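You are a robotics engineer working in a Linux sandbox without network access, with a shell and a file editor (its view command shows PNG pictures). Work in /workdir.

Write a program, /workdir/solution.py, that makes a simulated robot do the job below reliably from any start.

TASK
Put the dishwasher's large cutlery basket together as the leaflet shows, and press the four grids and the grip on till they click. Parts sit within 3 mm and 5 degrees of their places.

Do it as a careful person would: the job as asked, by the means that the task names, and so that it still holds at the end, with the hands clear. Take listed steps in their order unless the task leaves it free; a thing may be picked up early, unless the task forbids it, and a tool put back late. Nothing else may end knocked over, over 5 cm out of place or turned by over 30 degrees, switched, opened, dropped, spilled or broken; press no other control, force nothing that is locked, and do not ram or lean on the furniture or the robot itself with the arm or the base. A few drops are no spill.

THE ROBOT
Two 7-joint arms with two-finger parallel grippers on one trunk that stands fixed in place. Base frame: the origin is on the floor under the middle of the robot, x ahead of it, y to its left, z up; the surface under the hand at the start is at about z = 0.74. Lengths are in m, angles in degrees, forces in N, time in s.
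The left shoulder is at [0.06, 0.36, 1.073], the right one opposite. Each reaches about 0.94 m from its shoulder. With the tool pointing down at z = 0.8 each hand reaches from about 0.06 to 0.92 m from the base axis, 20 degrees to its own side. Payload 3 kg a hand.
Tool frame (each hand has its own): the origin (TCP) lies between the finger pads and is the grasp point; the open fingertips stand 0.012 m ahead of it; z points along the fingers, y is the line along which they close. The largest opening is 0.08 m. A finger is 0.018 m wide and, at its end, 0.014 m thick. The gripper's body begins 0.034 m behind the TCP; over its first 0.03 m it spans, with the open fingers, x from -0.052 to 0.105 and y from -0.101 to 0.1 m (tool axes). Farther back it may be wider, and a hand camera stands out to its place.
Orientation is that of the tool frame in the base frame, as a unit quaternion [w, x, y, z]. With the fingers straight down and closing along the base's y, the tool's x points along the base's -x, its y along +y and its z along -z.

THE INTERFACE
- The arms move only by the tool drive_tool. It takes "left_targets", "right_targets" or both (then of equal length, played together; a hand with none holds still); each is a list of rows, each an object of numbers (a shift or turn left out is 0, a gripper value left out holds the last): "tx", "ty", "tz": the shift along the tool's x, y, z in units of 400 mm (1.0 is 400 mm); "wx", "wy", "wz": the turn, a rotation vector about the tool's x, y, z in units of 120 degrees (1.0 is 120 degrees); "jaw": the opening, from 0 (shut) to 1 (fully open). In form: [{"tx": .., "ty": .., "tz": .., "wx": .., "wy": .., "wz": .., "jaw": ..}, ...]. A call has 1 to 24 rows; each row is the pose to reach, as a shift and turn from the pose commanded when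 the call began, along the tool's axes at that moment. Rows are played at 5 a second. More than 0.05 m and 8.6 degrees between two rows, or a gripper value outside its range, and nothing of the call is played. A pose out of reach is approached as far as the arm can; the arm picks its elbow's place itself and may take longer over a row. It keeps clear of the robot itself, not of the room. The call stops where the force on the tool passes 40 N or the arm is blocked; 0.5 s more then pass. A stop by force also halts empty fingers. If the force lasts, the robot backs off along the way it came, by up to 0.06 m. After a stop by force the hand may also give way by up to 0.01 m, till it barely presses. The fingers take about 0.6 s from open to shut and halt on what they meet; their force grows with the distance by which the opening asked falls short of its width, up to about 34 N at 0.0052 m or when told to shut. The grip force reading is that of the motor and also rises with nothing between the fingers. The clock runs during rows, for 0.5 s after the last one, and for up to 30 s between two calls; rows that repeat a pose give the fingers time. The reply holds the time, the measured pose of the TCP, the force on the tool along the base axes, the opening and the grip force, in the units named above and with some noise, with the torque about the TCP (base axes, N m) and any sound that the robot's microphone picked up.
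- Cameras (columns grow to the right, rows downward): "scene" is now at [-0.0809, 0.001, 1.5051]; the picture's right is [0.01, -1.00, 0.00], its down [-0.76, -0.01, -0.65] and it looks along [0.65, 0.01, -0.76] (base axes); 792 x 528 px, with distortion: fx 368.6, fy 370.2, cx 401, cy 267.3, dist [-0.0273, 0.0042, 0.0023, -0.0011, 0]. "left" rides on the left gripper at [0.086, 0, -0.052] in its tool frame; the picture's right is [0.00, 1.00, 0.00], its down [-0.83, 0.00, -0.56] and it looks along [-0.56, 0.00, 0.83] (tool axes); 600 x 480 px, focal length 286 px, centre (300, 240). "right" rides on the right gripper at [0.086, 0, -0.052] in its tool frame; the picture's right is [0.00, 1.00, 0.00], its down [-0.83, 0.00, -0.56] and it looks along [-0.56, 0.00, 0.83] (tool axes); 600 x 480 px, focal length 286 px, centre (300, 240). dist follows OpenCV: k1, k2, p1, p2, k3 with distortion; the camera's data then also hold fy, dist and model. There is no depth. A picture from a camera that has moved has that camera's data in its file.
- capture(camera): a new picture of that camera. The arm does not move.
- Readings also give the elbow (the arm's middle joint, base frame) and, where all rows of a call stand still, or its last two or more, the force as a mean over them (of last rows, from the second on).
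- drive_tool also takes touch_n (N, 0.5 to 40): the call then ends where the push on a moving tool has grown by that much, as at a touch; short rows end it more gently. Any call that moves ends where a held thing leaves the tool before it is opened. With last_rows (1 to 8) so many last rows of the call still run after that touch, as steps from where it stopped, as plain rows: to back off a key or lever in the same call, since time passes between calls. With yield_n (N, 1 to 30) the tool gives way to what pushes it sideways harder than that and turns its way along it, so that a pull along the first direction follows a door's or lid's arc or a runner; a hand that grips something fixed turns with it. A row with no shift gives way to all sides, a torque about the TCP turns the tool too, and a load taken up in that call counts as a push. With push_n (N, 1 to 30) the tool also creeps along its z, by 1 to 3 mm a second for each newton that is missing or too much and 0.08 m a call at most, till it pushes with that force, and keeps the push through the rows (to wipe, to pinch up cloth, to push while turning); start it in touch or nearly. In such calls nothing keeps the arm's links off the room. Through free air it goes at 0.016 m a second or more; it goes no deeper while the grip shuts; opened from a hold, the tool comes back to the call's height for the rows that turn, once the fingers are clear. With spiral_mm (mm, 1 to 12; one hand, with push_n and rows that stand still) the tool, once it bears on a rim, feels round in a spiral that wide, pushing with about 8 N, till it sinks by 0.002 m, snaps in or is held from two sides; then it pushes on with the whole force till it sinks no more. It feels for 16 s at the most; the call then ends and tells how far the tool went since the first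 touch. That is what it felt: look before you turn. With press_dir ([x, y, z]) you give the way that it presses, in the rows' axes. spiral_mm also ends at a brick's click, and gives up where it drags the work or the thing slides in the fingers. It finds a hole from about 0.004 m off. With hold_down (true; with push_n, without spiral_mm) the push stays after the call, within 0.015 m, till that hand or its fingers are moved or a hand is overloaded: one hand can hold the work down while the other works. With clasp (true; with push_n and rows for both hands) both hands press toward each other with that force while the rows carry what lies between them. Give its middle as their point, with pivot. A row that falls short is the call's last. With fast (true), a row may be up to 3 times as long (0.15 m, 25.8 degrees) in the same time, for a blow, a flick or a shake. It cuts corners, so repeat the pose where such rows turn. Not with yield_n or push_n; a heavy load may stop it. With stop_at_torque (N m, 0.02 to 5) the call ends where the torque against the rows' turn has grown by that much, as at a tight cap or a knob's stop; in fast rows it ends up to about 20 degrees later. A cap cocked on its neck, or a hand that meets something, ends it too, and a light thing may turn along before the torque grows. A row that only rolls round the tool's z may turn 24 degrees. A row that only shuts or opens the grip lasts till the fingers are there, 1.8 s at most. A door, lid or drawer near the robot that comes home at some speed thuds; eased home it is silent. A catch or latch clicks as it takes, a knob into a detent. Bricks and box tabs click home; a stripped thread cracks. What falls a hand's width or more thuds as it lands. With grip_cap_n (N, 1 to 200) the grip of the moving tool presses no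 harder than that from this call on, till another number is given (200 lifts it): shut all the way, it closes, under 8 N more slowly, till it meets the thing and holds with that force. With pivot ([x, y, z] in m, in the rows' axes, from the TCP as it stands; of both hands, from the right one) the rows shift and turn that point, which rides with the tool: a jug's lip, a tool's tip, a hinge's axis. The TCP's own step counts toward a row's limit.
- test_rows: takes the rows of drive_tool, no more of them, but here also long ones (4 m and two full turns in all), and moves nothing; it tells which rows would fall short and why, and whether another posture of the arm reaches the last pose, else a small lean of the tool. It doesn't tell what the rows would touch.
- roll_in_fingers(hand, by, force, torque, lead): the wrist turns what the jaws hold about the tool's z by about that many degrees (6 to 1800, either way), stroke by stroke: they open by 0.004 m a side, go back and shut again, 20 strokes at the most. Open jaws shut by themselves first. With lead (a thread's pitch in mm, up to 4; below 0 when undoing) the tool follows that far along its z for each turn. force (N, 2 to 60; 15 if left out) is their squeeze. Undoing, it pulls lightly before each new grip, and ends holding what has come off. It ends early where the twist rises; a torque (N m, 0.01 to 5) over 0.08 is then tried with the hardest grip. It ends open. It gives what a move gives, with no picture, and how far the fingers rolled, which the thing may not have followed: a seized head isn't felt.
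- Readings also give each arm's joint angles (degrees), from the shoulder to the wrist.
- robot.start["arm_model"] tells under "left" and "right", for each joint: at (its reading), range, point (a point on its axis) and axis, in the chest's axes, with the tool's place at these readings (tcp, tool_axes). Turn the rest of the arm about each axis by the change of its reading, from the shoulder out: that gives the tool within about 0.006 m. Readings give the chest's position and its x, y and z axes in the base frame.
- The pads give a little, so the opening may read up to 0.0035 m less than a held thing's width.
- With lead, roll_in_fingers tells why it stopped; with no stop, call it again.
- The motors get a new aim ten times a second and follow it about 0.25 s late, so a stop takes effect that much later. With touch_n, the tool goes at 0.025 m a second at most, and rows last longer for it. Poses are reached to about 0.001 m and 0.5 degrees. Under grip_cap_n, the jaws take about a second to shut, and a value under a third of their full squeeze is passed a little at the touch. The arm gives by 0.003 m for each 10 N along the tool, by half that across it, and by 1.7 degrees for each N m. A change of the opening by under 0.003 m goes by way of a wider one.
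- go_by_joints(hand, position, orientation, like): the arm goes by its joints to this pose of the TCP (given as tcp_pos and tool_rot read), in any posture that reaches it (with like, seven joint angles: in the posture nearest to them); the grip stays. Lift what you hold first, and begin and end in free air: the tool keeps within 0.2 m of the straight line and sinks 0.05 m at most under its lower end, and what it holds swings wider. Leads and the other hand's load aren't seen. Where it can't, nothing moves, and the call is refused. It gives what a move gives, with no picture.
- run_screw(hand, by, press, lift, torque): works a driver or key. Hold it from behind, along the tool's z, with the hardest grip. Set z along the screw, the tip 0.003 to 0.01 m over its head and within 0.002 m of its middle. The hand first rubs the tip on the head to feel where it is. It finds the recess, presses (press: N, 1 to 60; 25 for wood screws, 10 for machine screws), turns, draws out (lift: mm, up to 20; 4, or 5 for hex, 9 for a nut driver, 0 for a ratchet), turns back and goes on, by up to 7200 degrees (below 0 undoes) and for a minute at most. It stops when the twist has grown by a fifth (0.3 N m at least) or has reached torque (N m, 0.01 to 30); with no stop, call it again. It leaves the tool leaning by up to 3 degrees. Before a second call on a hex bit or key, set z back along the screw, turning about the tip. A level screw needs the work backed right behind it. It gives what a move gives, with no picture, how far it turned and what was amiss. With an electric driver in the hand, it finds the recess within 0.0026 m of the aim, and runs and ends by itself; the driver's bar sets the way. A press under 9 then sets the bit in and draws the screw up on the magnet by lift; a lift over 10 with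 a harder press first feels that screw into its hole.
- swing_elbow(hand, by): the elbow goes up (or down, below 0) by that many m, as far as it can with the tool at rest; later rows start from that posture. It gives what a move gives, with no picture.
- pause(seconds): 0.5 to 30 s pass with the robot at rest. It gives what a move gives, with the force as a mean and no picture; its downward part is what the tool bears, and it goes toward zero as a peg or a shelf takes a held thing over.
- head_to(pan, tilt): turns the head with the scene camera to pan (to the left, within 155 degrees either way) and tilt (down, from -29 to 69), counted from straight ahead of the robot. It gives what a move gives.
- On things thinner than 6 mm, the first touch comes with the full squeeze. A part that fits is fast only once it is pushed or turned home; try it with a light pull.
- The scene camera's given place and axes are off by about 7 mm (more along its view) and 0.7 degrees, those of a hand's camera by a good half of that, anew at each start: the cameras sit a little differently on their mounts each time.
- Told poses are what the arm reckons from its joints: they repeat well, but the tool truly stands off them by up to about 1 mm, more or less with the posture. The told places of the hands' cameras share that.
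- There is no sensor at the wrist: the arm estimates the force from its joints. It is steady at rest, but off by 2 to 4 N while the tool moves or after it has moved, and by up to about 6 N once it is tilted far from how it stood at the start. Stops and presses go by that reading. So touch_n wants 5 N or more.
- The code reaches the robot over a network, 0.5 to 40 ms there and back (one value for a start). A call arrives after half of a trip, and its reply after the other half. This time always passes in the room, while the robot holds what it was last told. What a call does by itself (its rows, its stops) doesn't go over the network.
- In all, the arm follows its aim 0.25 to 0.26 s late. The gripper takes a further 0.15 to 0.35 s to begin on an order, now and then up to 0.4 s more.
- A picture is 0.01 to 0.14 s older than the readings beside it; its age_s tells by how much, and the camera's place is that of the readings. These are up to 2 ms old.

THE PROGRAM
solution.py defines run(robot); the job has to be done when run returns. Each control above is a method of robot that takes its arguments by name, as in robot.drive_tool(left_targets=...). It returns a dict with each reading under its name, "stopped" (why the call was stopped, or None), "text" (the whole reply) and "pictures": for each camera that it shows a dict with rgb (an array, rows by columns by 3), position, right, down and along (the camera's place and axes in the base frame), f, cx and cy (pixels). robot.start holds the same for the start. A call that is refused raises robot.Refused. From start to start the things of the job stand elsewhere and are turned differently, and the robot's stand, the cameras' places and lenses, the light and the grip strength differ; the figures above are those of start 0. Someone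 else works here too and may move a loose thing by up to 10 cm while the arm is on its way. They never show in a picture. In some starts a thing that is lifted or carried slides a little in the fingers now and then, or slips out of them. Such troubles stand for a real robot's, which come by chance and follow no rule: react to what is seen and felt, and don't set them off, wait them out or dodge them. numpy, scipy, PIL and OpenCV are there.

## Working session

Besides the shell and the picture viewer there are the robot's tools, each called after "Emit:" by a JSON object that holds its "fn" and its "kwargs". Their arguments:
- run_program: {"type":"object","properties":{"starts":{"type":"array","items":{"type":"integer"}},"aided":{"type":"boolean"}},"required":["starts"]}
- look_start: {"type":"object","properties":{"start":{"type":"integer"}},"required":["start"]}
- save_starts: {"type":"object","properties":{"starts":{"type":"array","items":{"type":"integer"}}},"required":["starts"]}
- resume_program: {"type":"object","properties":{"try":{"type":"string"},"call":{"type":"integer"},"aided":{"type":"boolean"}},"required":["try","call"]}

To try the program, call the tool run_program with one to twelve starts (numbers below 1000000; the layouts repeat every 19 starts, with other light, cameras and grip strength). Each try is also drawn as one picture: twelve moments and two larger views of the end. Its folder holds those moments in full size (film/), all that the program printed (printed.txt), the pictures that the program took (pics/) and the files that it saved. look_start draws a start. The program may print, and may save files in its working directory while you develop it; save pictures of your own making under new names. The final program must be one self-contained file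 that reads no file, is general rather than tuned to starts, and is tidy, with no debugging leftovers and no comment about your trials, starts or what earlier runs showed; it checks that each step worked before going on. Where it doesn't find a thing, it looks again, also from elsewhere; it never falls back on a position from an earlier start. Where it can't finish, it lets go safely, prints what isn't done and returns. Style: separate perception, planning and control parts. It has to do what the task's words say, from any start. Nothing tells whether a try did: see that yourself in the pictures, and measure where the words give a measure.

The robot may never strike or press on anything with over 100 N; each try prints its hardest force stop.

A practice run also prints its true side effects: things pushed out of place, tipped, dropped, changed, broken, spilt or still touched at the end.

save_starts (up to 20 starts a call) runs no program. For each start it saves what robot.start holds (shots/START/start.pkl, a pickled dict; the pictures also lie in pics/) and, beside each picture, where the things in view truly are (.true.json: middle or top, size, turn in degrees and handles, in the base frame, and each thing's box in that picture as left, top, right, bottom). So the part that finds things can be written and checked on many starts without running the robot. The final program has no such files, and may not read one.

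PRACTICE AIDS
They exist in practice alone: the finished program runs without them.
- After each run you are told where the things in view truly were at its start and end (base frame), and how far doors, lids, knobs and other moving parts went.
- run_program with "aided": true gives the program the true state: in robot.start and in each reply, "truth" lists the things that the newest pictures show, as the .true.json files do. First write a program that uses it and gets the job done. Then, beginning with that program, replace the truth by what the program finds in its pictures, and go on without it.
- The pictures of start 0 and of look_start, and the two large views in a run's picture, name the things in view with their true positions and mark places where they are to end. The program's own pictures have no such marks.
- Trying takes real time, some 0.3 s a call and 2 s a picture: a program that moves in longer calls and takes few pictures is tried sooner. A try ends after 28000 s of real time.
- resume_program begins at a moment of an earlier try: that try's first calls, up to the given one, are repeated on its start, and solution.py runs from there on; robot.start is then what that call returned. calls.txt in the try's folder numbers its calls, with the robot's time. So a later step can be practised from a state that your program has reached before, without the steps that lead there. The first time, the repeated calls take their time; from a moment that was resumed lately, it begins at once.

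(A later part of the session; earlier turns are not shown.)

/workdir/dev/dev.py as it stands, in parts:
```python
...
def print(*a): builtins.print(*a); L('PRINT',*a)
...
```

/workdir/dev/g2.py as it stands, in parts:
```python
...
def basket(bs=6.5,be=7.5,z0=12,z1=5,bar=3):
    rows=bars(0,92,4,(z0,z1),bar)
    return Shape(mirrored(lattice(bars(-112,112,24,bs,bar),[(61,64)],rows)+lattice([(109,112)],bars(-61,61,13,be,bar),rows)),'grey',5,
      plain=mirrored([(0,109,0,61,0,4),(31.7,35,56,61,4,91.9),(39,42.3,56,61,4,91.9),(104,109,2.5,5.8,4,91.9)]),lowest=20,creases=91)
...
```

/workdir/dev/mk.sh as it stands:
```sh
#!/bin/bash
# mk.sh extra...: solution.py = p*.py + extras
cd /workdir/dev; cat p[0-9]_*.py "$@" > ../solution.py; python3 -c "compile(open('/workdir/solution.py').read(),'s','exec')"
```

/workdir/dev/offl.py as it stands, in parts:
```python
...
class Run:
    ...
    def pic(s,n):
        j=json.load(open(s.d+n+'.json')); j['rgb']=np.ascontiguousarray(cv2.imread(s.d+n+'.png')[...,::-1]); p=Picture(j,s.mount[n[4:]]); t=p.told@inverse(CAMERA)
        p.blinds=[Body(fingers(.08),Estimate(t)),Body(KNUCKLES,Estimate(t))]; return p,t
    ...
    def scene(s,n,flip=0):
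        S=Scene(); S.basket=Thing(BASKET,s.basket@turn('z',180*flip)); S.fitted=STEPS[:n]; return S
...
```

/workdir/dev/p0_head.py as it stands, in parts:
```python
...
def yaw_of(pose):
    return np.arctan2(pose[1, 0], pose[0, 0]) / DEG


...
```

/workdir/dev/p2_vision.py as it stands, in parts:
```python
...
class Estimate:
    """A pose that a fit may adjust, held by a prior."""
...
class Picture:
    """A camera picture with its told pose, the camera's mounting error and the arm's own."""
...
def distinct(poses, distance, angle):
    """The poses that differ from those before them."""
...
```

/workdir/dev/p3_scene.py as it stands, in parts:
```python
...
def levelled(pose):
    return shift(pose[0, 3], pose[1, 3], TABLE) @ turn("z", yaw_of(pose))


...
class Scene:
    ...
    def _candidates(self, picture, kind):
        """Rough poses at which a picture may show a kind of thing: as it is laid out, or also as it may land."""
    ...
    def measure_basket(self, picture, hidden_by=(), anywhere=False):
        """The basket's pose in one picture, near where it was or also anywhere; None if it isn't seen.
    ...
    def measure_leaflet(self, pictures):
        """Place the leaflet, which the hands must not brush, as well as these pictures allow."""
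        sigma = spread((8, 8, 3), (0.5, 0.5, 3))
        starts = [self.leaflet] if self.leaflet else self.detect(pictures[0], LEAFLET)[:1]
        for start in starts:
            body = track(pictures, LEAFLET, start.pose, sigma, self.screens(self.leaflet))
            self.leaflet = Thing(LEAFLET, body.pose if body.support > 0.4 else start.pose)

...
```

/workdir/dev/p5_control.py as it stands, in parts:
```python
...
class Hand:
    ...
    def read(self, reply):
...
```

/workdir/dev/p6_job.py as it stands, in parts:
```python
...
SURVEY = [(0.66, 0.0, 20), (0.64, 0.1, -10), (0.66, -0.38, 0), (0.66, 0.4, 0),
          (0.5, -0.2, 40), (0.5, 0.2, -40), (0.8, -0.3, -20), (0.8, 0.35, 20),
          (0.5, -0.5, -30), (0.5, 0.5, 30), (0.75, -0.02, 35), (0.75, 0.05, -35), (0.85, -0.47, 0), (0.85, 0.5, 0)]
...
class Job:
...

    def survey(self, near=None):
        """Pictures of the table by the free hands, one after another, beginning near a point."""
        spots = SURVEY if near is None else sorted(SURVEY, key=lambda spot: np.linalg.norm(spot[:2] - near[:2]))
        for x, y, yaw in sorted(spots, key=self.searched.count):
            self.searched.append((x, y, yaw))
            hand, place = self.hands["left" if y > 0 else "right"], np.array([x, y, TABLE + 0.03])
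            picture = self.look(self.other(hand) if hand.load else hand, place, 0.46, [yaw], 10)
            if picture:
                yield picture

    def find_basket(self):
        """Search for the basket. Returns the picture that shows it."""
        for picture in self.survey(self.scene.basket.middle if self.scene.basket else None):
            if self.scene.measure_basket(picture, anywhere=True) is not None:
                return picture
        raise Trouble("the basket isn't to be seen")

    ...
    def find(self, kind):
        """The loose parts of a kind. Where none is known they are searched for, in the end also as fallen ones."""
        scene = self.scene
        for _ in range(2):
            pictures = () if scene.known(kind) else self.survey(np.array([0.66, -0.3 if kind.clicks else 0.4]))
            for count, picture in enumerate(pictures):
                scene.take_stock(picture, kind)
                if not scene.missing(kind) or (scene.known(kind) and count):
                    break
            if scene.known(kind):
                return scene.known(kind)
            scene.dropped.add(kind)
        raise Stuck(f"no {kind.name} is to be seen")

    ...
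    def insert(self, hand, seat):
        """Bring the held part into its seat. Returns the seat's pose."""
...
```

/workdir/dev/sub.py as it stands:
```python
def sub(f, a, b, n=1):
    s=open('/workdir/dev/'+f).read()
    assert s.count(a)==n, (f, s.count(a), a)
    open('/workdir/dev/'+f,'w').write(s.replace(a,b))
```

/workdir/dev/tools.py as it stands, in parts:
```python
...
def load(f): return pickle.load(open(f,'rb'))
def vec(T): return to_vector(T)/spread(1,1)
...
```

```bash
cd /workdir/dev; cat > t126.py <<'EOF'
exec(open('/workdir/dev/offl.py').read())
R=Run.__new__(Run); R.d='/workdir/runs/032_start126/pics/'; R.mount={k:Estimate(np.eye(4)) for k in SIDES}
j=json.load(open(R.d+'006_scene.json')); j['rgb']=np.ascontiguousarray(cv2.imread(R.d+'006_scene.png')[...,::-1])
S=Scene(); VERB[0]=False; S.measure_leaflet([Picture(j,Estimate(np.eye(4)))]); print('leaflet',S.leaflet and (S.leaflet.middle,yaw_of(S.leaflet.pose))); VERB[0]=True
for n in sys.argv[1:]:
    p=R.pic(n)[0]; S.basket=None; t=time.time()
    print(n,[(np.round(c[:2,3],3),round(yaw_of(c))) for c in distinct([levelled(c) for c in S._candidates(p,BASKET)],.015,6)])
    r=S.measure_basket(p,anywhere=True); print('  ->',None if r is None else vec(r),time.time()-t,flush=True)
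EOF
python3 t126.py 010_right 017_left > /tmp/a.txt 2>&1 & python3 t126.py 025_left 033_left 041_left; wait; cat /tmp/a.txt
```

```text
leaflet (array([1.01, 0.14, 0.88]), np.float64(-92.49871607172632))
025_left [(array([0.75, 0.21]), 115), (array([ 0.8 , -0.14]), 0), (array([0.87, 0.48]), 85), (array([0.9 , 0.06]), 150), (array([0.69, 0.54]), 85)]
      track basket [-3.21 -5.54 -5.56 -0.28 -0.29 -2.46] 0.79/0.79/183
      track basket [ 3.75  2.53 -0.98  0.21  0.09  0.25] 0.46/0.46/46
      track basket [-4.2  -1.68 -5.4   0.08  0.26  2.99] 0.60/0.60/121
      track basket [-7.12 -3.08 -2.82  0.06  0.16 -0.54] 0.94/0.94/73
      track basket [-5.92 -7.21  0.98 -0.44 -0.83  4.6 ] 0.36/0.36/164
  -> None 55.33233070373535
033_left [(array([0.75, 0.21]), 110), (array([0.73, 0.21]), 125), (array([0.81, 0.2 ]), 25), (array([0.7 , 0.49]), 0), (array([0.73, 0.49]), 0)]
      track basket [-7.37 -9.04 -7.66 -0.17 -0.3   1.  ] 0.71/0.71/111
      track basket [-3.54 -3.44 -0.04 -0.07 -0.02 -3.75] 0.51/0.51/90
      track basket [  1.42 -10.38  -1.56  -0.04  -0.41  -2.  ] 0.66/0.66/59
      track basket [10.74 15.27 -8.48  0.15  0.24  6.83] 0.38/0.38/139
      track basket [-19.43  16.84   4.41   0.16  -0.11   7.92] 0.34/0.34/92
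  -> None 51.35331201553345
041_left [(array([0.75, 0.22]), 110), (array([0.76, 0.2 ]), 115), (array([0.78, 0.15]), 115), (array([ 0.98, -0.14]), 155), (array([ 0.89, -0.1 ]), 155)]
      track basket [-6.81 -3.48 -3.39 -0.51 -0.46  2.3 ] 0.84/0.84/702
      track basket [13.16 -6.77 -3.36 -0.53 -0.45 -2.69] 0.84/0.84/707
      track basket [-2.23 -1.45 -3.38 -0.44 -0.6  -2.51] 0.55/0.55/452
      track basket [-17.91   1.33  -0.33   0.01   0.02  -6.2 ] 0.71/0.00/5
      track basket [-11.92  -6.67  -9.72  -0.01   0.    -1.1 ] 0.95/0.95/73
  -> [755.57 214.79 736.64   0.11  -0.81 112.31] 35.55179190635681
leaflet (array([1.01, 0.14, 0.88]), np.float64(-92.49871607172632))
010_right [(array([0.74, 0.21]), 115), (array([0.55, 0.52]), 85), (array([0.77, 0.27]), 20), (array([0.57, 0.53]), 75), (array([0.59, 0.53]), 65)]
      track basket [  6.47 -10.98  -6.18  -0.14  -0.58  -1.99] 0.76/0.76/147
      track basket [ 7.08  6.69  5.99  0.18 -0.03  5.14] 0.85/0.85/41
      track basket [ 0.73  4.16 -2.74  0.11 -0.    1.39] 0.46/0.46/60
      track basket [ 1.34  8.36 -0.5   0.16  0.03  1.3 ] 0.46/0.46/35
      track basket [-4.84  4.62  8.59 -0.03  0.03  0.62] 0.64/0.64/83
  -> None 44.952107191085815
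017_left [(array([0.75, 0.21]), 115), (array([0.76, 0.2 ]), 110), (array([0.66, 0.46]), 175), (array([0.67, 0.46]), 175), (array([0.69, 0.51]), 85)]
      track basket [-3.87 -6.37 -2.05 -0.47 -0.56 -2.87] 0.66/0.66/236
      track basket [19.34 -6.05 -2.98 -0.25 -0.35  1.39] 0.58/0.58/206
      track basket [ 5.35 11.29  6.43  0.22  0.19  0.16] 0.39/0.39/138
      track basket [-2.04  3.05 -6.14  0.28  0.44 -2.73] 0.33/0.33/118
      track basket [  2.26 -12.59   4.84  -0.03   0.35  -2.72] 0.46/0.46/71
  -> None 53.54499077796936
```

```bash
cd /workdir/dev; cat > /tmp/ed.py <<'EOF'
import sys; sys.path.insert(0,'/workdir/dev')
from sub import sub
sub('p6_job.py','''    def survey(self, near=None):
        """Pictures of the table by the free hands, one after another, beginning near a point."""
        spots = SURVEY if near is None else sorted(SURVEY, key=lambda spot: np.linalg.norm(spot[:2] - near[:2]))
''','''    def survey(self, near):
        """Pictures of the table by the free hands, one after another, beginning near a point."""
        spots = sorted(SURVEY, key=lambda spot: np.linalg.norm(np.subtract(spot[:2], near[:2])))
''')
sub('p6_job.py','self.scene.basket.middle if self.scene.basket else None','self.scene.basket.middle if self.scene.basket else SURVEY[0]')
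sub('p6_job.py','self.survey(np.array([0.66, -0.3 if kind.clicks else 0.4]))','self.survey((0.66, -0.3 if kind.clicks else 0.4))')
EOF
python3 /tmp/ed.py; python3 - <<'EOF'
from tools import *
print(sorted(SURVEY,key=lambda s:np.linalg.norm(np.subtract(s[:2],SURVEY[0][:2]))))
EOF
```

```text
[(0.66, 0.0, 20), (0.75, -0.02, 35), (0.64, 0.1, -10), (0.75, 0.05, -35), (0.5, -0.2, 40), (0.5, 0.2, -40), (0.8, -0.3, -20), (0.8, 0.35, 20), (0.66, -0.38, 0), (0.66, 0.4, 0), (0.85, -0.47, 0), (0.5, -0.5, -30), (0.5, 0.5, 30), (0.85, 0.5, 0)]
```

Emit:
{"fn": "resume_program", "kwargs": {"try": "032_start126", "call": 388}}

```text
start 126: the program ran to its end; ended at 854 s after 0 calls; force stops 2, the hardest at 40 N; side effects: none; picture: runs/035_start126/film.png
truly, at the start (base frame, m): large cutlery basket middle [0.75, 0.207, 0.786], turned -68.0 degrees; handle wall middle [0.625, 0.528, 0.808], turned -96.0 degrees; small divider middle [0.724, 0.573, 0.788], turned -96.0 degrees; small divider middle [0.714, 0.464, 0.788], turned -96.0 degrees; small divider middle [0.819, 0.564, 0.788], turned -96.0 degrees; small divider middle [0.808, 0.454, 0.788], turned -96.0 degrees; spoon grid middle [0.81, -0.175, 0.756], turned 104.0 degrees; spoon grid middle [0.894, -0.284, 0.757], turned -166.0 degrees; spoon grid middle [0.538, -0.073, 0.752], turned -109.0 degrees; spoon grid middle [0.677, -0.329, 0.758], turned 97.0 degrees; handle grip middle [0.803, -0.037, 0.748], turned -92.0 degrees; parts tray middle [0.775, -0.225, 0.746], turned -90.0 degrees
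truly, at the end (base frame, m): large cutlery basket middle [0.751, 0.21, 0.786], turned -67.0 degrees; handle wall middle [0.752, 0.21, 0.808], turned 113.0 degrees; small divider middle [0.795, 0.189, 0.788], turned -157.0 degrees; small divider middle [0.737, 0.164, 0.788], turned -157.0 degrees; small divider middle [0.708, 0.232, 0.788], turned -157.0 degrees; small divider middle [0.766, 0.257, 0.788], turned -157.0 degrees; spoon grid middle [0.751, 0.29, 0.838], turned -67.0 degrees; spoon grid middle [0.694, 0.266, 0.839], turned -67.0 degrees; spoon grid middle [0.809, 0.154, 0.838], turned -67.0 degrees; spoon grid middle [0.751, 0.13, 0.838], turned -67.0 degrees; handle grip middle [0.752, 0.21, 0.87], turned 113.0 degrees; cutlery basket leaflet middle [1.018, 0.142, 0.873], turned -92.0 degrees; parts tray middle [0.729, 0.517, 0.754], turned -96.0 degrees; parts tray middle [0.775, -0.225, 0.746], turned -90.0 degrees
None
time: 853.8
left_tcp_pos: [0.7515, 0.2092, 0.8752]
left_tool_rot: [0.004, 0.552, 0.834, -0.005]
left_contact_force: [0.5, -0.8, 0.1]
left_mean force: [0.78, -0.97, 0.49]
left_ft_torque: [0.13, 0.05, -0.15]
left_finger_gap: 0.0293
left_grasp_force: 0.1
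left_joint angles: [-1.3, 41.9, 16.7, 88.1, -13.2, 51.6, -47.5]
left_elbow: [0.3301, 0.3429, 1.2551]
right_tcp_pos: [0.6547, 0.044, 1.0524]
right_tool_rot: [0.187, -0.487, 0.846, 0.107]
right_contact_force: [0.1, -0.1, -0.3]
right_mean force: [0.05, -0.12, -0.37]
right_ft_torque: [-0.06, -0.13, 0.15]
right_finger_gap: 0.0801
right_grasp_force: 0.2
right_joint angles: [25.9, 20.9, 7.6, 100.5, 13.8, 37.2, -36.8]
right_elbow: [0.2251, -0.267, 1.339]
left joints allow a turn about the tool's z of: [180.0, -190.0]
chest position: [-0.0002, -0.0, 1.0731]
chest axes: [[1.0, 0.0, 0.0], [0.0, 1.0, 0.0], [0.0, 0.0, 1.0]]
head pan, tilt: [6.7, 45.9]
s
```

```bash
cd /workdir; cat > solution.py <<'EOF'
def run(robot):
    s = robot.start
    print(s["stopped"], [l for l in s["text"].split("\n") if not l.startswith(("right", "chest", "head"))])
EOF
```

```text
(no output)
```

Emit:
{"fn": "resume_program", "kwargs": {"try": "032_start126", "call": 345}}

```text
start 126: the program ran to its end; ended at 786 s after 0 calls; force stops 0; side effects: cutlery grid2 is still touched; picture: runs/036_start126/film.png
truly, at the start (base frame, m): large cutlery basket middle [0.75, 0.207, 0.786], turned -68.0 degrees; handle wall middle [0.625, 0.528, 0.808], turned -96.0 degrees; small divider middle [0.724, 0.573, 0.788], turned -96.0 degrees; small divider middle [0.714, 0.464, 0.788], turned -96.0 degrees; small divider middle [0.819, 0.564, 0.788], turned -96.0 degrees; small divider middle [0.808, 0.454, 0.788], turned -96.0 degrees; spoon grid middle [0.81, -0.175, 0.756], turned 104.0 degrees; spoon grid middle [0.894, -0.284, 0.757], turned -166.0 degrees; spoon grid middle [0.538, -0.073, 0.752], turned -109.0 degrees; spoon grid middle [0.677, -0.329, 0.758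], turned 97.0 degrees; handle grip middle [0.803, -0.037, 0.748], turned -92.0 degrees; parts tray middle [0.775, -0.225, 0.746], turned -90.0 degrees
truly, at the end (base frame, m): large cutlery basket middle [0.751, 0.21, 0.786], turned -67.0 degrees; handle wall middle [0.752, 0.21, 0.808], turned 113.0 degrees; small divider middle [0.795, 0.188, 0.788], turned -157.0 degrees; small divider middle [0.737, 0.164, 0.788], turned -157.0 degrees; small divider middle [0.708, 0.232, 0.788], turned -157.0 degrees; small divider middle [0.766, 0.256, 0.788], turned -157.0 degrees; spoon grid middle [0.751, 0.29, 0.838], turned -67.0 degrees; spoon grid middle [0.694, 0.266, 0.839], turned -67.0 degrees; spoon grid middle [0.809, 0.154, 0.838], turned -67.0 degrees; spoon grid middle [0.751, 0.13, 0.838], turned -67.0 degrees; handle grip middle [0.803, -0.037, 0.748], turned -92.0 degrees; parts tray middle [0.729, 0.517, 0.754], turned -96.0 degrees; cutlery basket leaflet middle [1.018, 0.142, 0.873], turned -92.0 degrees; parts tray middle [0.775, -0.225, 0.746], turned -90.0 degrees
None ['time: 786.0', 'left_tcp_pos: [0.694, 0.2641, 0.8493]', 'left_tool_rot: [0.003, 0.553, 0.833, -0.002]', 'left_contact_force: [-1.3, -0.3, 0.4]', 'left_mean force: [-1.1, -0.53, 0.64]', 'left_ft_torque: [0.18, -0.07, -0.08]', 'left_finger_gap: 0.0202', 'left_grasp_force: 0.1', 'left_joint angles: [-1.7, 33.3, 10.9, 106.6, -8.6, 40.7, -53.2]', 'left_elbow: [0.3011, 0.3519, 1.2931]', "left joints allow a turn about the tool's z of: [180.0, -200.0]"]
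```

Emit:
{"fn": "resume_program", "kwargs": {"try": "032_start126", "call": 365}}

```text
start 126: the program ran to its end; ended at 812 s after 0 calls; force stops 0; side effects: none; picture: runs/037_start126/film.png
truly, at the start (base frame, m): large cutlery basket middle [0.75, 0.207, 0.786], turned -68.0 degrees; handle wall middle [0.625, 0.528, 0.808], turned -96.0 degrees; small divider middle [0.724, 0.573, 0.788], turned -96.0 degrees; small divider middle [0.714, 0.464, 0.788], turned -96.0 degrees; small divider middle [0.819, 0.564, 0.788], turned -96.0 degrees; small divider middle [0.808, 0.454, 0.788], turned -96.0 degrees; spoon grid middle [0.81, -0.175, 0.756], turned 104.0 degrees; spoon grid middle [0.894, -0.284, 0.757], turned -166.0 degrees; spoon grid middle [0.538, -0.073, 0.752], turned -109.0 degrees; spoon grid middle [0.677, -0.329, 0.758], turned 97.0 degrees; handle grip middle [0.803, -0.037, 0.748], turned -92.0 degrees; parts tray middle [0.775, -0.225, 0.746], turned -90.0 degrees
truly, at the end (base frame, m): large cutlery basket middle [0.751, 0.21, 0.786], turned -67.0 degrees; handle wall middle [0.752, 0.21, 0.808], turned 113.0 degrees; small divider middle [0.795, 0.188, 0.788], turned -157.0 degrees; small divider middle [0.737, 0.164, 0.788], turned -157.0 degrees; small divider middle [0.708, 0.232, 0.788], turned -157.0 degrees; small divider middle [0.766, 0.256, 0.788], turned -157.0 degrees; spoon grid middle [0.751, 0.29, 0.838], turned -67.0 degrees; spoon grid middle [0.694, 0.266, 0.839], turned -67.0 degrees; spoon grid middle [0.809, 0.154, 0.838], turned -67.0 degrees; spoon grid middle [0.751, 0.13, 0.838], turned -67.0 degrees; handle grip middle [0.82, -0.047, 0.748], turned -67.0 degrees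; parts tray middle [0.775, -0.225, 0.746], turned -90.0 degrees; parts tray middle [0.729, 0.517, 0.754], turned -96.0 degrees; cutlery basket leaflet middle [1.018, 0.142, 0.873], turned -92.0 degrees
None ['time: 812.0', 'left_tcp_pos: [0.6938, 0.2646, 0.9091]', 'left_tool_rot: [0.003, 0.553, 0.833, -0.002]', 'left_contact_force: [-0.1, -0.1, 0.8]', 'left_ft_torque: [0.19, -0.07, -0.14]', 'left_finger_gap: 0.0202', 'left_grasp_force: 0.0', 'left_joint angles: [-2.6, 27.2, 12.0, 106.4, -7.1, 46.9, -54.2]', 'left_elbow: [0.2771, 0.352, 1.3171]']
```

```bash
cd /workdir/dev; ./mk.sh dev.py; ls ../runs/032_start124/pics/*.png | xargs -n1 basename | sed 's/.png//' | tail -95 | tr '\n' ' '
```

```text
175_left 184_right 185_left 188_left 192_left 202_right 203_left 210_right 211_left 218_right 219_left 223_right 226_right 229_right 232_right 246_left 247_right 255_right 258_right 271_left 272_right 280_left 284_left 287_left 292_left 302_right 303_left 312_right 315_right 327_left 328_right 332_left 337_left 338_right 341_left 344_left 350_left 351_right 354_left 357_left 362_left 363_right 366_left 370_left 375_left 376_right 379_left 384_left 385_right 389_left 394_left 395_right 398_left 401_left 404_left 407_left 413_left 414_right 417_left 420_left 428_left 429_right 433_left 436_left 441_left 442_right 445_left 449_left 454_left 455_right 458_left 463_left 464_right 467_left 473_left 474_right 477_left 480_left 483_left 486_left 491_left 492_right 495_left 498_left 504_left 505_right 508_left 511_left 516_left 517_right 526_right 529_right 532_right 542_left 543_right 
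```

Emit:
{"fn": "run_program", "kwargs": {"starts": [126,124], "aided": true}}

```text
start 126: the program ran to its end; ended at 757 s after 386 calls; force stops 0; side effects: none; picture: runs/038_start126/film.png
truly, at the start (base frame, m): large cutlery basket middle [0.75, 0.207, 0.786], turned -68.0 degrees; handle wall middle [0.625, 0.528, 0.808], turned -96.0 degrees; small divider middle [0.724, 0.573, 0.788], turned -96.0 degrees; small divider middle [0.714, 0.464, 0.788], turned -96.0 degrees; small divider middle [0.819, 0.564, 0.788], turned -96.0 degrees; small divider middle [0.808, 0.454, 0.788], turned -96.0 degrees; spoon grid middle [0.81, -0.175, 0.756], turned 104.0 degrees; spoon grid middle [0.894, -0.284, 0.757], turned -166.0 degrees; spoon grid middle [0.538, -0.073, 0.752], turned -109.0 degrees; spoon grid middle [0.677, -0.329, 0.758], turned 97.0 degrees; handle grip middle [0.803, -0.037, 0.748], turned -92.0 degrees; parts tray middle [0.775, -0.225, 0.746], turned -90.0 degrees
truly, at the end (base frame, m): large cutlery basket middle [0.752, 0.21, 0.786], turned -67.0 degrees; handle wall middle [0.752, 0.211, 0.808], turned 113.0 degrees; small divider middle [0.795, 0.189, 0.788], turned -157.0 degrees; small divider middle [0.737, 0.164, 0.788], turned -157.0 degrees; small divider middle [0.709, 0.233, 0.788], turned -157.0 degrees; small divider middle [0.766, 0.257, 0.788], turned -157.0 degrees; spoon grid middle [0.752, 0.291, 0.838], turned -67.0 degrees; spoon grid middle [0.694, 0.266, 0.838], turned -67.0 degrees; spoon grid middle [0.809, 0.155, 0.838], turned -67.0 degrees; spoon grid middle [0.751, 0.13, 0.838], turned -67.0 degrees; handle grip middle [0.752, 0.211, 0.87], turned 113.0 degrees
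truly, parts that move: teal mailer left inner wall turns from 90 (shut) to 0 (open) degrees: 0 at the start, 0 to 0 on the way, 0 at the end
Trying again: the right camera's views of the basket don't agree.
The basket is put together.
calls 386 pics 82 sim 757 real 1241 cpu 273 blocked 0

start 124: the program ran to its end; ended at 1021 s after 450 calls; force stops 0; side effects: none; picture: runs/038_start124/film.png
truly, at the start (base frame, m): large cutlery basket middle [0.755, 0.006, 0.786], turned 97.0 degrees; handle wall middle [0.611, 0.357, 0.808], turned -94.0 degrees; small divider middle [0.709, 0.405, 0.788], turned -94.0 degrees; small divider middle [0.701, 0.295, 0.788], turned -94.0 degrees; small divider middle [0.804, 0.397, 0.788], turned -94.0 degrees; small divider middle [0.796, 0.288, 0.788], turned -94.0 degrees; spoon grid middle [0.833, -0.338, 0.756], turned 36.0 degrees; spoon grid middle [0.548, 0.034, 0.752], turned -43.0 degrees; spoon grid middle [0.541, -0.271, 0.755], turned 38.0 degrees; spoon grid middle [0.541, -0.427, 0.755], turned 53.0 degrees; handle grip middle [0.645, -0.371, 0.752], turned -24.0 degrees; parts tray middle [0.741, -0.4, 0.746], turned -92.0 degrees; parts tray middle [0.715, 0.349, 0.754], turned -94.0 degrees
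truly, at the end (base frame, m): large cutlery basket middle [0.755, 0.003, 0.786], turned 97.0 degrees; handle wall middle [0.755, 0.002, 0.808], turned -83.0 degrees; small divider middle [0.79, -0.03, 0.788], turned 7.0 degrees; small divider middle [0.728, -0.038, 0.788], turned 7.0 degrees; small divider middle [0.782, 0.043, 0.788], turned 7.0 degrees; small divider middle [0.719, 0.036, 0.788], turned 6.0 degrees; spoon grid middle [0.732, -0.074, 0.838], turned 96.0 degrees; spoon grid middle [0.777, 0.08, 0.838], turned -84.0 degrees; spoon grid middle [0.794, -0.067, 0.838], turned 97.0 degrees; spoon grid middle [0.715, 0.072, 0.838], turned 96.0 degrees; handle grip middle [0.755, 0.002, 0.87], turned 96.0 degrees
Trying again: the grid can't be lined up with its seat.
Trying again: the grid can't be lined up with its seat.
The basket is put together.
calls 450 pics 112 sim 1021 real 1955 cpu 559 blocked 1
```

```bash
cd /workdir; L=runs/038_start124/log.txt; grep -n "== step\|PRINT" $L | cut -c1-90; n=$(grep -n "can't be lined" $L | head -1 | cut -d: -f1); sed -n "$((n-95)),$((n+3))p" $L | grep -v "pic \| test " | cut -c1-150
```

```text
53:== step 0 handle wall call 37 real 145 cpu 59
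112:== step 1 divider call 71 real 317 cpu 111
166:== step 2 divider call 102 real 460 cpu 147
212:== step 3 divider call 130 real 580 cpu 178
255:== step 4 divider call 154 real 685 cpu 212
297:== step 5 grid call 184 real 820 cpu 234
337:== step 6 grid call 214 real 882 cpu 241
372:== step 7 grid call 238 real 968 cpu 257
406:== step 8 grid call 262 real 1041 cpu 273
501:PRINT Trying again: the grid can't be lined up with its seat.
502:== step 8 grid call 320 real 1327 cpu 376
591:PRINT Trying again: the grid can't be lined up with its seat.
592:== step 8 grid call 368 real 1621 cpu 470
687:== step 9 grip call 419 real 1894 cpu 555
720:PRINT The basket is put together.
725:PRINT calls 450 pics 112 sim 1021 real 1955 cpu 559 blocked 1
== step 8 grid call 262 real 1041 cpu 273
   264 r t=576 n=14 p=[ 493.  -425.6  921.7] y=-0 l=5 F=[0. 2. 0.] g=79.9  [-32  -2  24   0  42]
      track grid [ 0.86 -1.6  -0.07 -0.62 -0.56  0.  ] 0.91/0.91/326
  > confirm 0.3s True grid [ 541.3 -426.7  741.8] yaw 52.4 lean 4.8 err [-0.7  0.3 -0.8] -0.6
   267 r t=579 n=9 p=[ 539.  -427.2  827.7] y=53 l=5 F=[-0.  2.  0.] g=79.9  [-37  18  26 -22  18]
      track grid [ 0.02  0.14 -0.13 -0.18 -0.16  0.35] 0.89/0.83/646
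  > confirm 0.7s True grid [ 541.3 -426.6  741.6] yaw 52.7 lean 5.0 err [-0.8  0.4 -0.9] -0.3
   270 r t=580 n=2 p=[ 539.  -425.6  812.9] y=53 l=5 F=[ 0.  2. -0.] g=24.8  [-34  20  22 -26  16]
   271 r t=583 n=9 p=[ 539.  -426.8  767. ] y=52 l=5 F=[1. 2. 1.] g=24.8 T8 [-28  27  14 -31  10]
   272 r t=584 n=1 p=[ 539.  -426.8  767.2] y=52 l=5 F=[0. 2. 1.] g=4.3  [-28  27  14 -31  10]
   273 r t=585 n=3 p=[ 538.7 -426.7  807.5] y=52 l=5 F=[0. 2. 0.] g=4.3  [-34  21  22 -26  15]
   275 l t=590 n=19 p=[ 380.4  518.6 1079.4] y=15 l=0 F=[-0.  1.  1.] g=20.2  [ 12 -42 -34 -23  69]
   277 r t=595 n=22 p=[713.   73.8 917.1] y=96 l=0 F=[-1.  1. -1.] g=4.3  [ 16  61  35 -31  73]
   279 l t=599 n=12 p=[ 568.3  197.4 1016.2] y=-40 l=25 F=[2. 0. 2.] g=79.9  [ 63  -9 -46  10  20]
      track basket [-1.07 -0.92 -0.4  -0.46  0.04  0.05] 0.69/0.69/98
      track basket [-3.4  -5.94 -0.41 -0.32  0.1  -4.09] 0.69/0.69/96
      track basket [-3.12 10.95 -0.88  0.11  0.12  3.07] 0.46/0.46/78
      track basket [-0.81  0.35 -0.02 -0.26  0.06 -0.04] 0.46/0.46/195
  > gauge 9.1s False 0.32/0.32/134 sway [0. 0. 0. 0. 0. 0.]
        basket [754.2   4.1 740. ] yaw 96.7 lean 0.0 err [0.2 1.1 0. ] -0.3
        grid [712.8  74.  891.6] yaw 96.7 lean 0.1 err [-0.2  0.  -1.9] -0.3
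   283 l t=610 n=8 p=[424.7  37.6 941.9] y=-10 l=35 F=[1. 1. 2.] g=79.9  [ 27  -2  11 -79  15]
      track basket [ 0.99  2.22 -0.57  0.31 -0.11  1.94] 0.55/0.55/131
      track basket [-3.   -3.86 -0.16  0.39 -0.15 -4.17] 0.69/0.69/104
      track basket [ 19.47 -11.78  -1.53   0.19  -0.04   1.29] 0.48/0.48/90
      track basket [-15.67  14.39  -1.47   0.02   0.18  -6.55] 0.61/0.61/53
      track basket [-6.68 -5.6   2.67  0.05 -0.18  0.85] 0.53/0.53/48
   286 r t=623 n=3 p=[709.8  72.6 918.1] y=98 l=0 F=[1. 2. 0.] g=4.3  [ 15  60  35 -31  72]
   288 l t=625 n=7 p=[532.7 176.2 997.8] y=-30 l=30 F=[ 0. -1. -1.] g=79.9  [ 64 -11 -46 -11   7]
      track basket [-3.42 -4.47  0.64 -0.04  0.08 -3.  ] 0.56/0.56/97
      track basket [-3.1  -6.26  0.05  0.19 -0.14  0.48] 0.63/0.63/96
      track basket [-1.89 -1.56  0.45 -0.15 -0.02 -1.83] 0.47/0.47/206
  > gauge 9.4s False 0.27/0.27/122 sway [0. 0. 0. 0. 0. 0.]
        basket [751.8   4.8 740. ] yaw 98.6 lean 0.0 err [-2.2  1.8  0. ] 1.6
        grid [709.6  72.8 892.6] yaw 98.6 lean 0.1 err [-0.4 -0.2 -0.9] 0.6
   292 l t=636 n=4 p=[ 557.6  210.5 1042.9] y=-40 l=15 F=[ 0. -1. -1.] g=79.9  [ 67 -14 -51  -8  38]
      track basket [-9.03 -5.82 -1.59  0.17  0.17 -1.95] 0.57/0.57/85
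      track basket [-13.98  -6.3   -1.48   0.18   0.08  -3.32] 0.61/0.61/85
      track basket [-7.46  2.1  -0.32 -0.02  0.02 -0.31] 0.60/0.60/31
      track basket [-1.06 -9.94 -0.18 -0.01 -0.01  3.08] 0.51/0.51/25
   295 l t=648 n=10 p=[346.4  -0.5 969.5] y=0 l=30 F=[ 1. -1. -0.] g=79.9  [ 50 -10   4 -50  31]
      track basket [-3.07  6.66  1.37  0.06  0.04 -1.84] 0.54/0.54/128
      track basket [ 6.77 -6.56 -1.14 -0.01 -0.07  0.81] 0.70/0.70/110
      track basket [ 6.    2.11  0.44 -0.18  0.17 -1.95] 0.45/0.45/74
      track basket [-15.01  13.42  -2.18  -0.12  -0.41  -5.81] 0.69/0.69/65
   298 r t=661 n=2 p=[706.4  70.1 917.6] y=97 l=0 F=[-0.  3.  0.] g=4.3  [ 14  59  35 -31  71]
   300 l t=663 n=8 p=[502.2 145.  978.9] y=-20 l=35 F=[ 1. -0.  0.] g=79.9  [ 33  -6 -17 -65  -2]
      track basket [  1.   -10.17  -0.98   0.07  -0.06  -0.15] 0.67/0.67/92
      track basket [-2.17 -0.39 -1.22 -0.01 -0.05  1.78] 0.59/0.59/95
      track basket [ 1.67 -8.53  0.23 -0.28 -0.28  0.12] 0.45/0.45/226
  > gauge 10.0s False 0.25/0.25/119 sway [0. 0. 0. 0. 0. 0.]
        basket [745.7   0.8 740. ] yaw 96.8 lean 0.0 err [-8.3 -2.2  0. ] -0.2
        grid [706.2  70.4 892.1] yaw 97.1 lean 0.1 err [ 0.2 -0.7 -1.4] 0.1
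   304 l t=675 n=5 p=[ 417.3  137.9 1063.9] y=-10 l=10 F=[ 1.  0. -0.] g=79.9  [ 56 -28 -22 -20  50]
      track basket [  0.59 -10.31   0.35  -0.17  -0.05   0.06] 0.59/0.59/88
      track basket [-7.88 -4.7   0.73 -0.05  0.3   1.42] 0.77/0.77/106
      track basket [-5.58 16.53 -1.49 -0.14 -0.03  0.2 ] 0.51/0.51/36
   307 l t=687 n=7 p=[ 404.7   32.  1011. ] y=-40 l=35 F=[1. 0. 2.] g=79.9  [ 52 -14 -16 -41   2]
      track basket [  0.43 -10.81  -0.05   0.1   -0.37   1.26] 0.54/0.54/143
      track basket [ 1.24 -5.65 -1.68  0.33  0.08 -1.48] 0.61/0.61/163
      track basket [15.12 -3.82  0.24  0.12 -0.14  6.8 ] 0.38/0.38/110
      track basket [ 1.    2.    0.93 -0.3   0.01  7.69] 0.36/0.36/52
      track basket [19.61 -4.6  -1.88  0.03  0.01 -0.18] 0.44/0.44/73
      track basket [ 7.91  2.75 -0.58  0.02 -0.07 -1.48] 0.57/0.57/113
   310 r t=699 n=2 p=[714.3  70.8 917. ] y=97 l=0 F=[0. 2. 0.] g=4.3  [ 16  61  35 -31  73]
   312 l t=701 n=7 p=[536.6 174.2 998.2] y=-30 l=30 F=[1. 2. 1.] g=79.9  [ 72 -12 -56 -20   8]
      track basket [ 0.9  -1.98 -1.29  0.04  0.25 -3.66] 0.60/0.60/91
      track basket [-2.43 -7.43 -3.23 -0.01 -0.14 -5.17] 0.59/0.59/99
      track basket [-0.75 -3.27  0.45  0.05 -0.17  0.26] 0.47/0.47/73
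      track basket [ 0.76  3.11  0.22  0.11  0.34 -1.31] 0.47/0.47/198
  > gauge 10.2s False 0.29/0.29/125 sway [0. 0. 0. 0. 0. 0.]
        basket [756.4   2.5 740. ] yaw 98.0 lean 0.0 err [ 2.4 -0.5  0. ] 1.0
        grid [714.1  71.  891.5] yaw 97.6 lean 0.1 err [-0.9 -1.  -1. ] 0.6
   316 l t=713 n=9 p=[ 346.7  328.9 1082. ] y=-40 l=5 F=[ 1.  0. -1.] g=79.9  [ 43 -63 -33 -29  75]
      track basket [ 1.23  2.81 -0.75  0.02 -0.07 -0.74] 0.65/0.65/60
      track basket [-5.83 -8.83 -0.53  0.16  0.22  4.38] 0.60/0.60/81
   319 l t=723 n=12 p=[ 290.   -24.5 1019.3] y=-40 l=20 F=[2. 1. 0.] g=79.9  [ 65 -20  -6 -18  28]
      track basket [ 0.92  0.67 -1.07 -0.22 -0.34 -1.19] 0.73/0.73/120
PRINT Trying again: the grid can't be lined up with its seat.
== step 8 grid call 320 real 1327 cpu 376
   322 r t=725 n=3 p=[715.6  72.9 918.2] y=97 l=0 F=[ 0.  1. -1.] g=4.3  [ 16  61  35 -31  73]
   324 l t=728 n=12 p=[ 569.   196.3 1015.7] y=-40 l=25 F=[0. 0. 1.] g=79.9  [ 75 -11 -59   3  20]
```

```bash
cd /workdir; ls; ls dev; wc -l dev/p*.py dev/solution_032.py
```

```text
dev
pics
runs
shots
solution.py
start0
truths.txt
base.py
c0.py
cfg.py
dev.py
e1.py
e10.py
e11.py
e12.py
e13.py
e14.py
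e2.py
e3.py
e4.py
e5.py
e6.py
e7.py
e8.py
e9.py
g1.pkl
g1.py
g2.pkl
g2.py
g3.pkl
g3.py
g4.pkl
g4.py
g5.py
g6.py
leaf
log.py
mk.sh
offl.py
old3
old4
old5
old7
old8
p0_head.py
p1_shapes.py
p2_vision.py
p3_scene.py
p4_planning.py
p5_control.py
p6_job.py
par.sh
show.py
sm.sh
solution_024.py
solution_026.py
solution_032.py
sub.py
t118.py
t118b.py
t126.py
t80.py
t80b.py
t_bask.py
t_bask2.py
t_conf.py
t_det.py
t_drop.py
t_false.py
t_fp.py
t_leaf.py
t_or.py
t_or2.py
t_or3.py
t_piv.py
t_plan.py
t_rank.py
t_search.py
t_snap.py
t_tray.py
t_wall.py
tools.py
    79 dev/p0_head.py
   178 dev/p1_shapes.py
   419 dev/p2_vision.py
   286 dev/p3_scene.py
   301 dev/p4_planning.py
   150 dev/p5_control.py
   407 dev/p6_job.py
  1820 dev/solution_032.py
  3640 total
```

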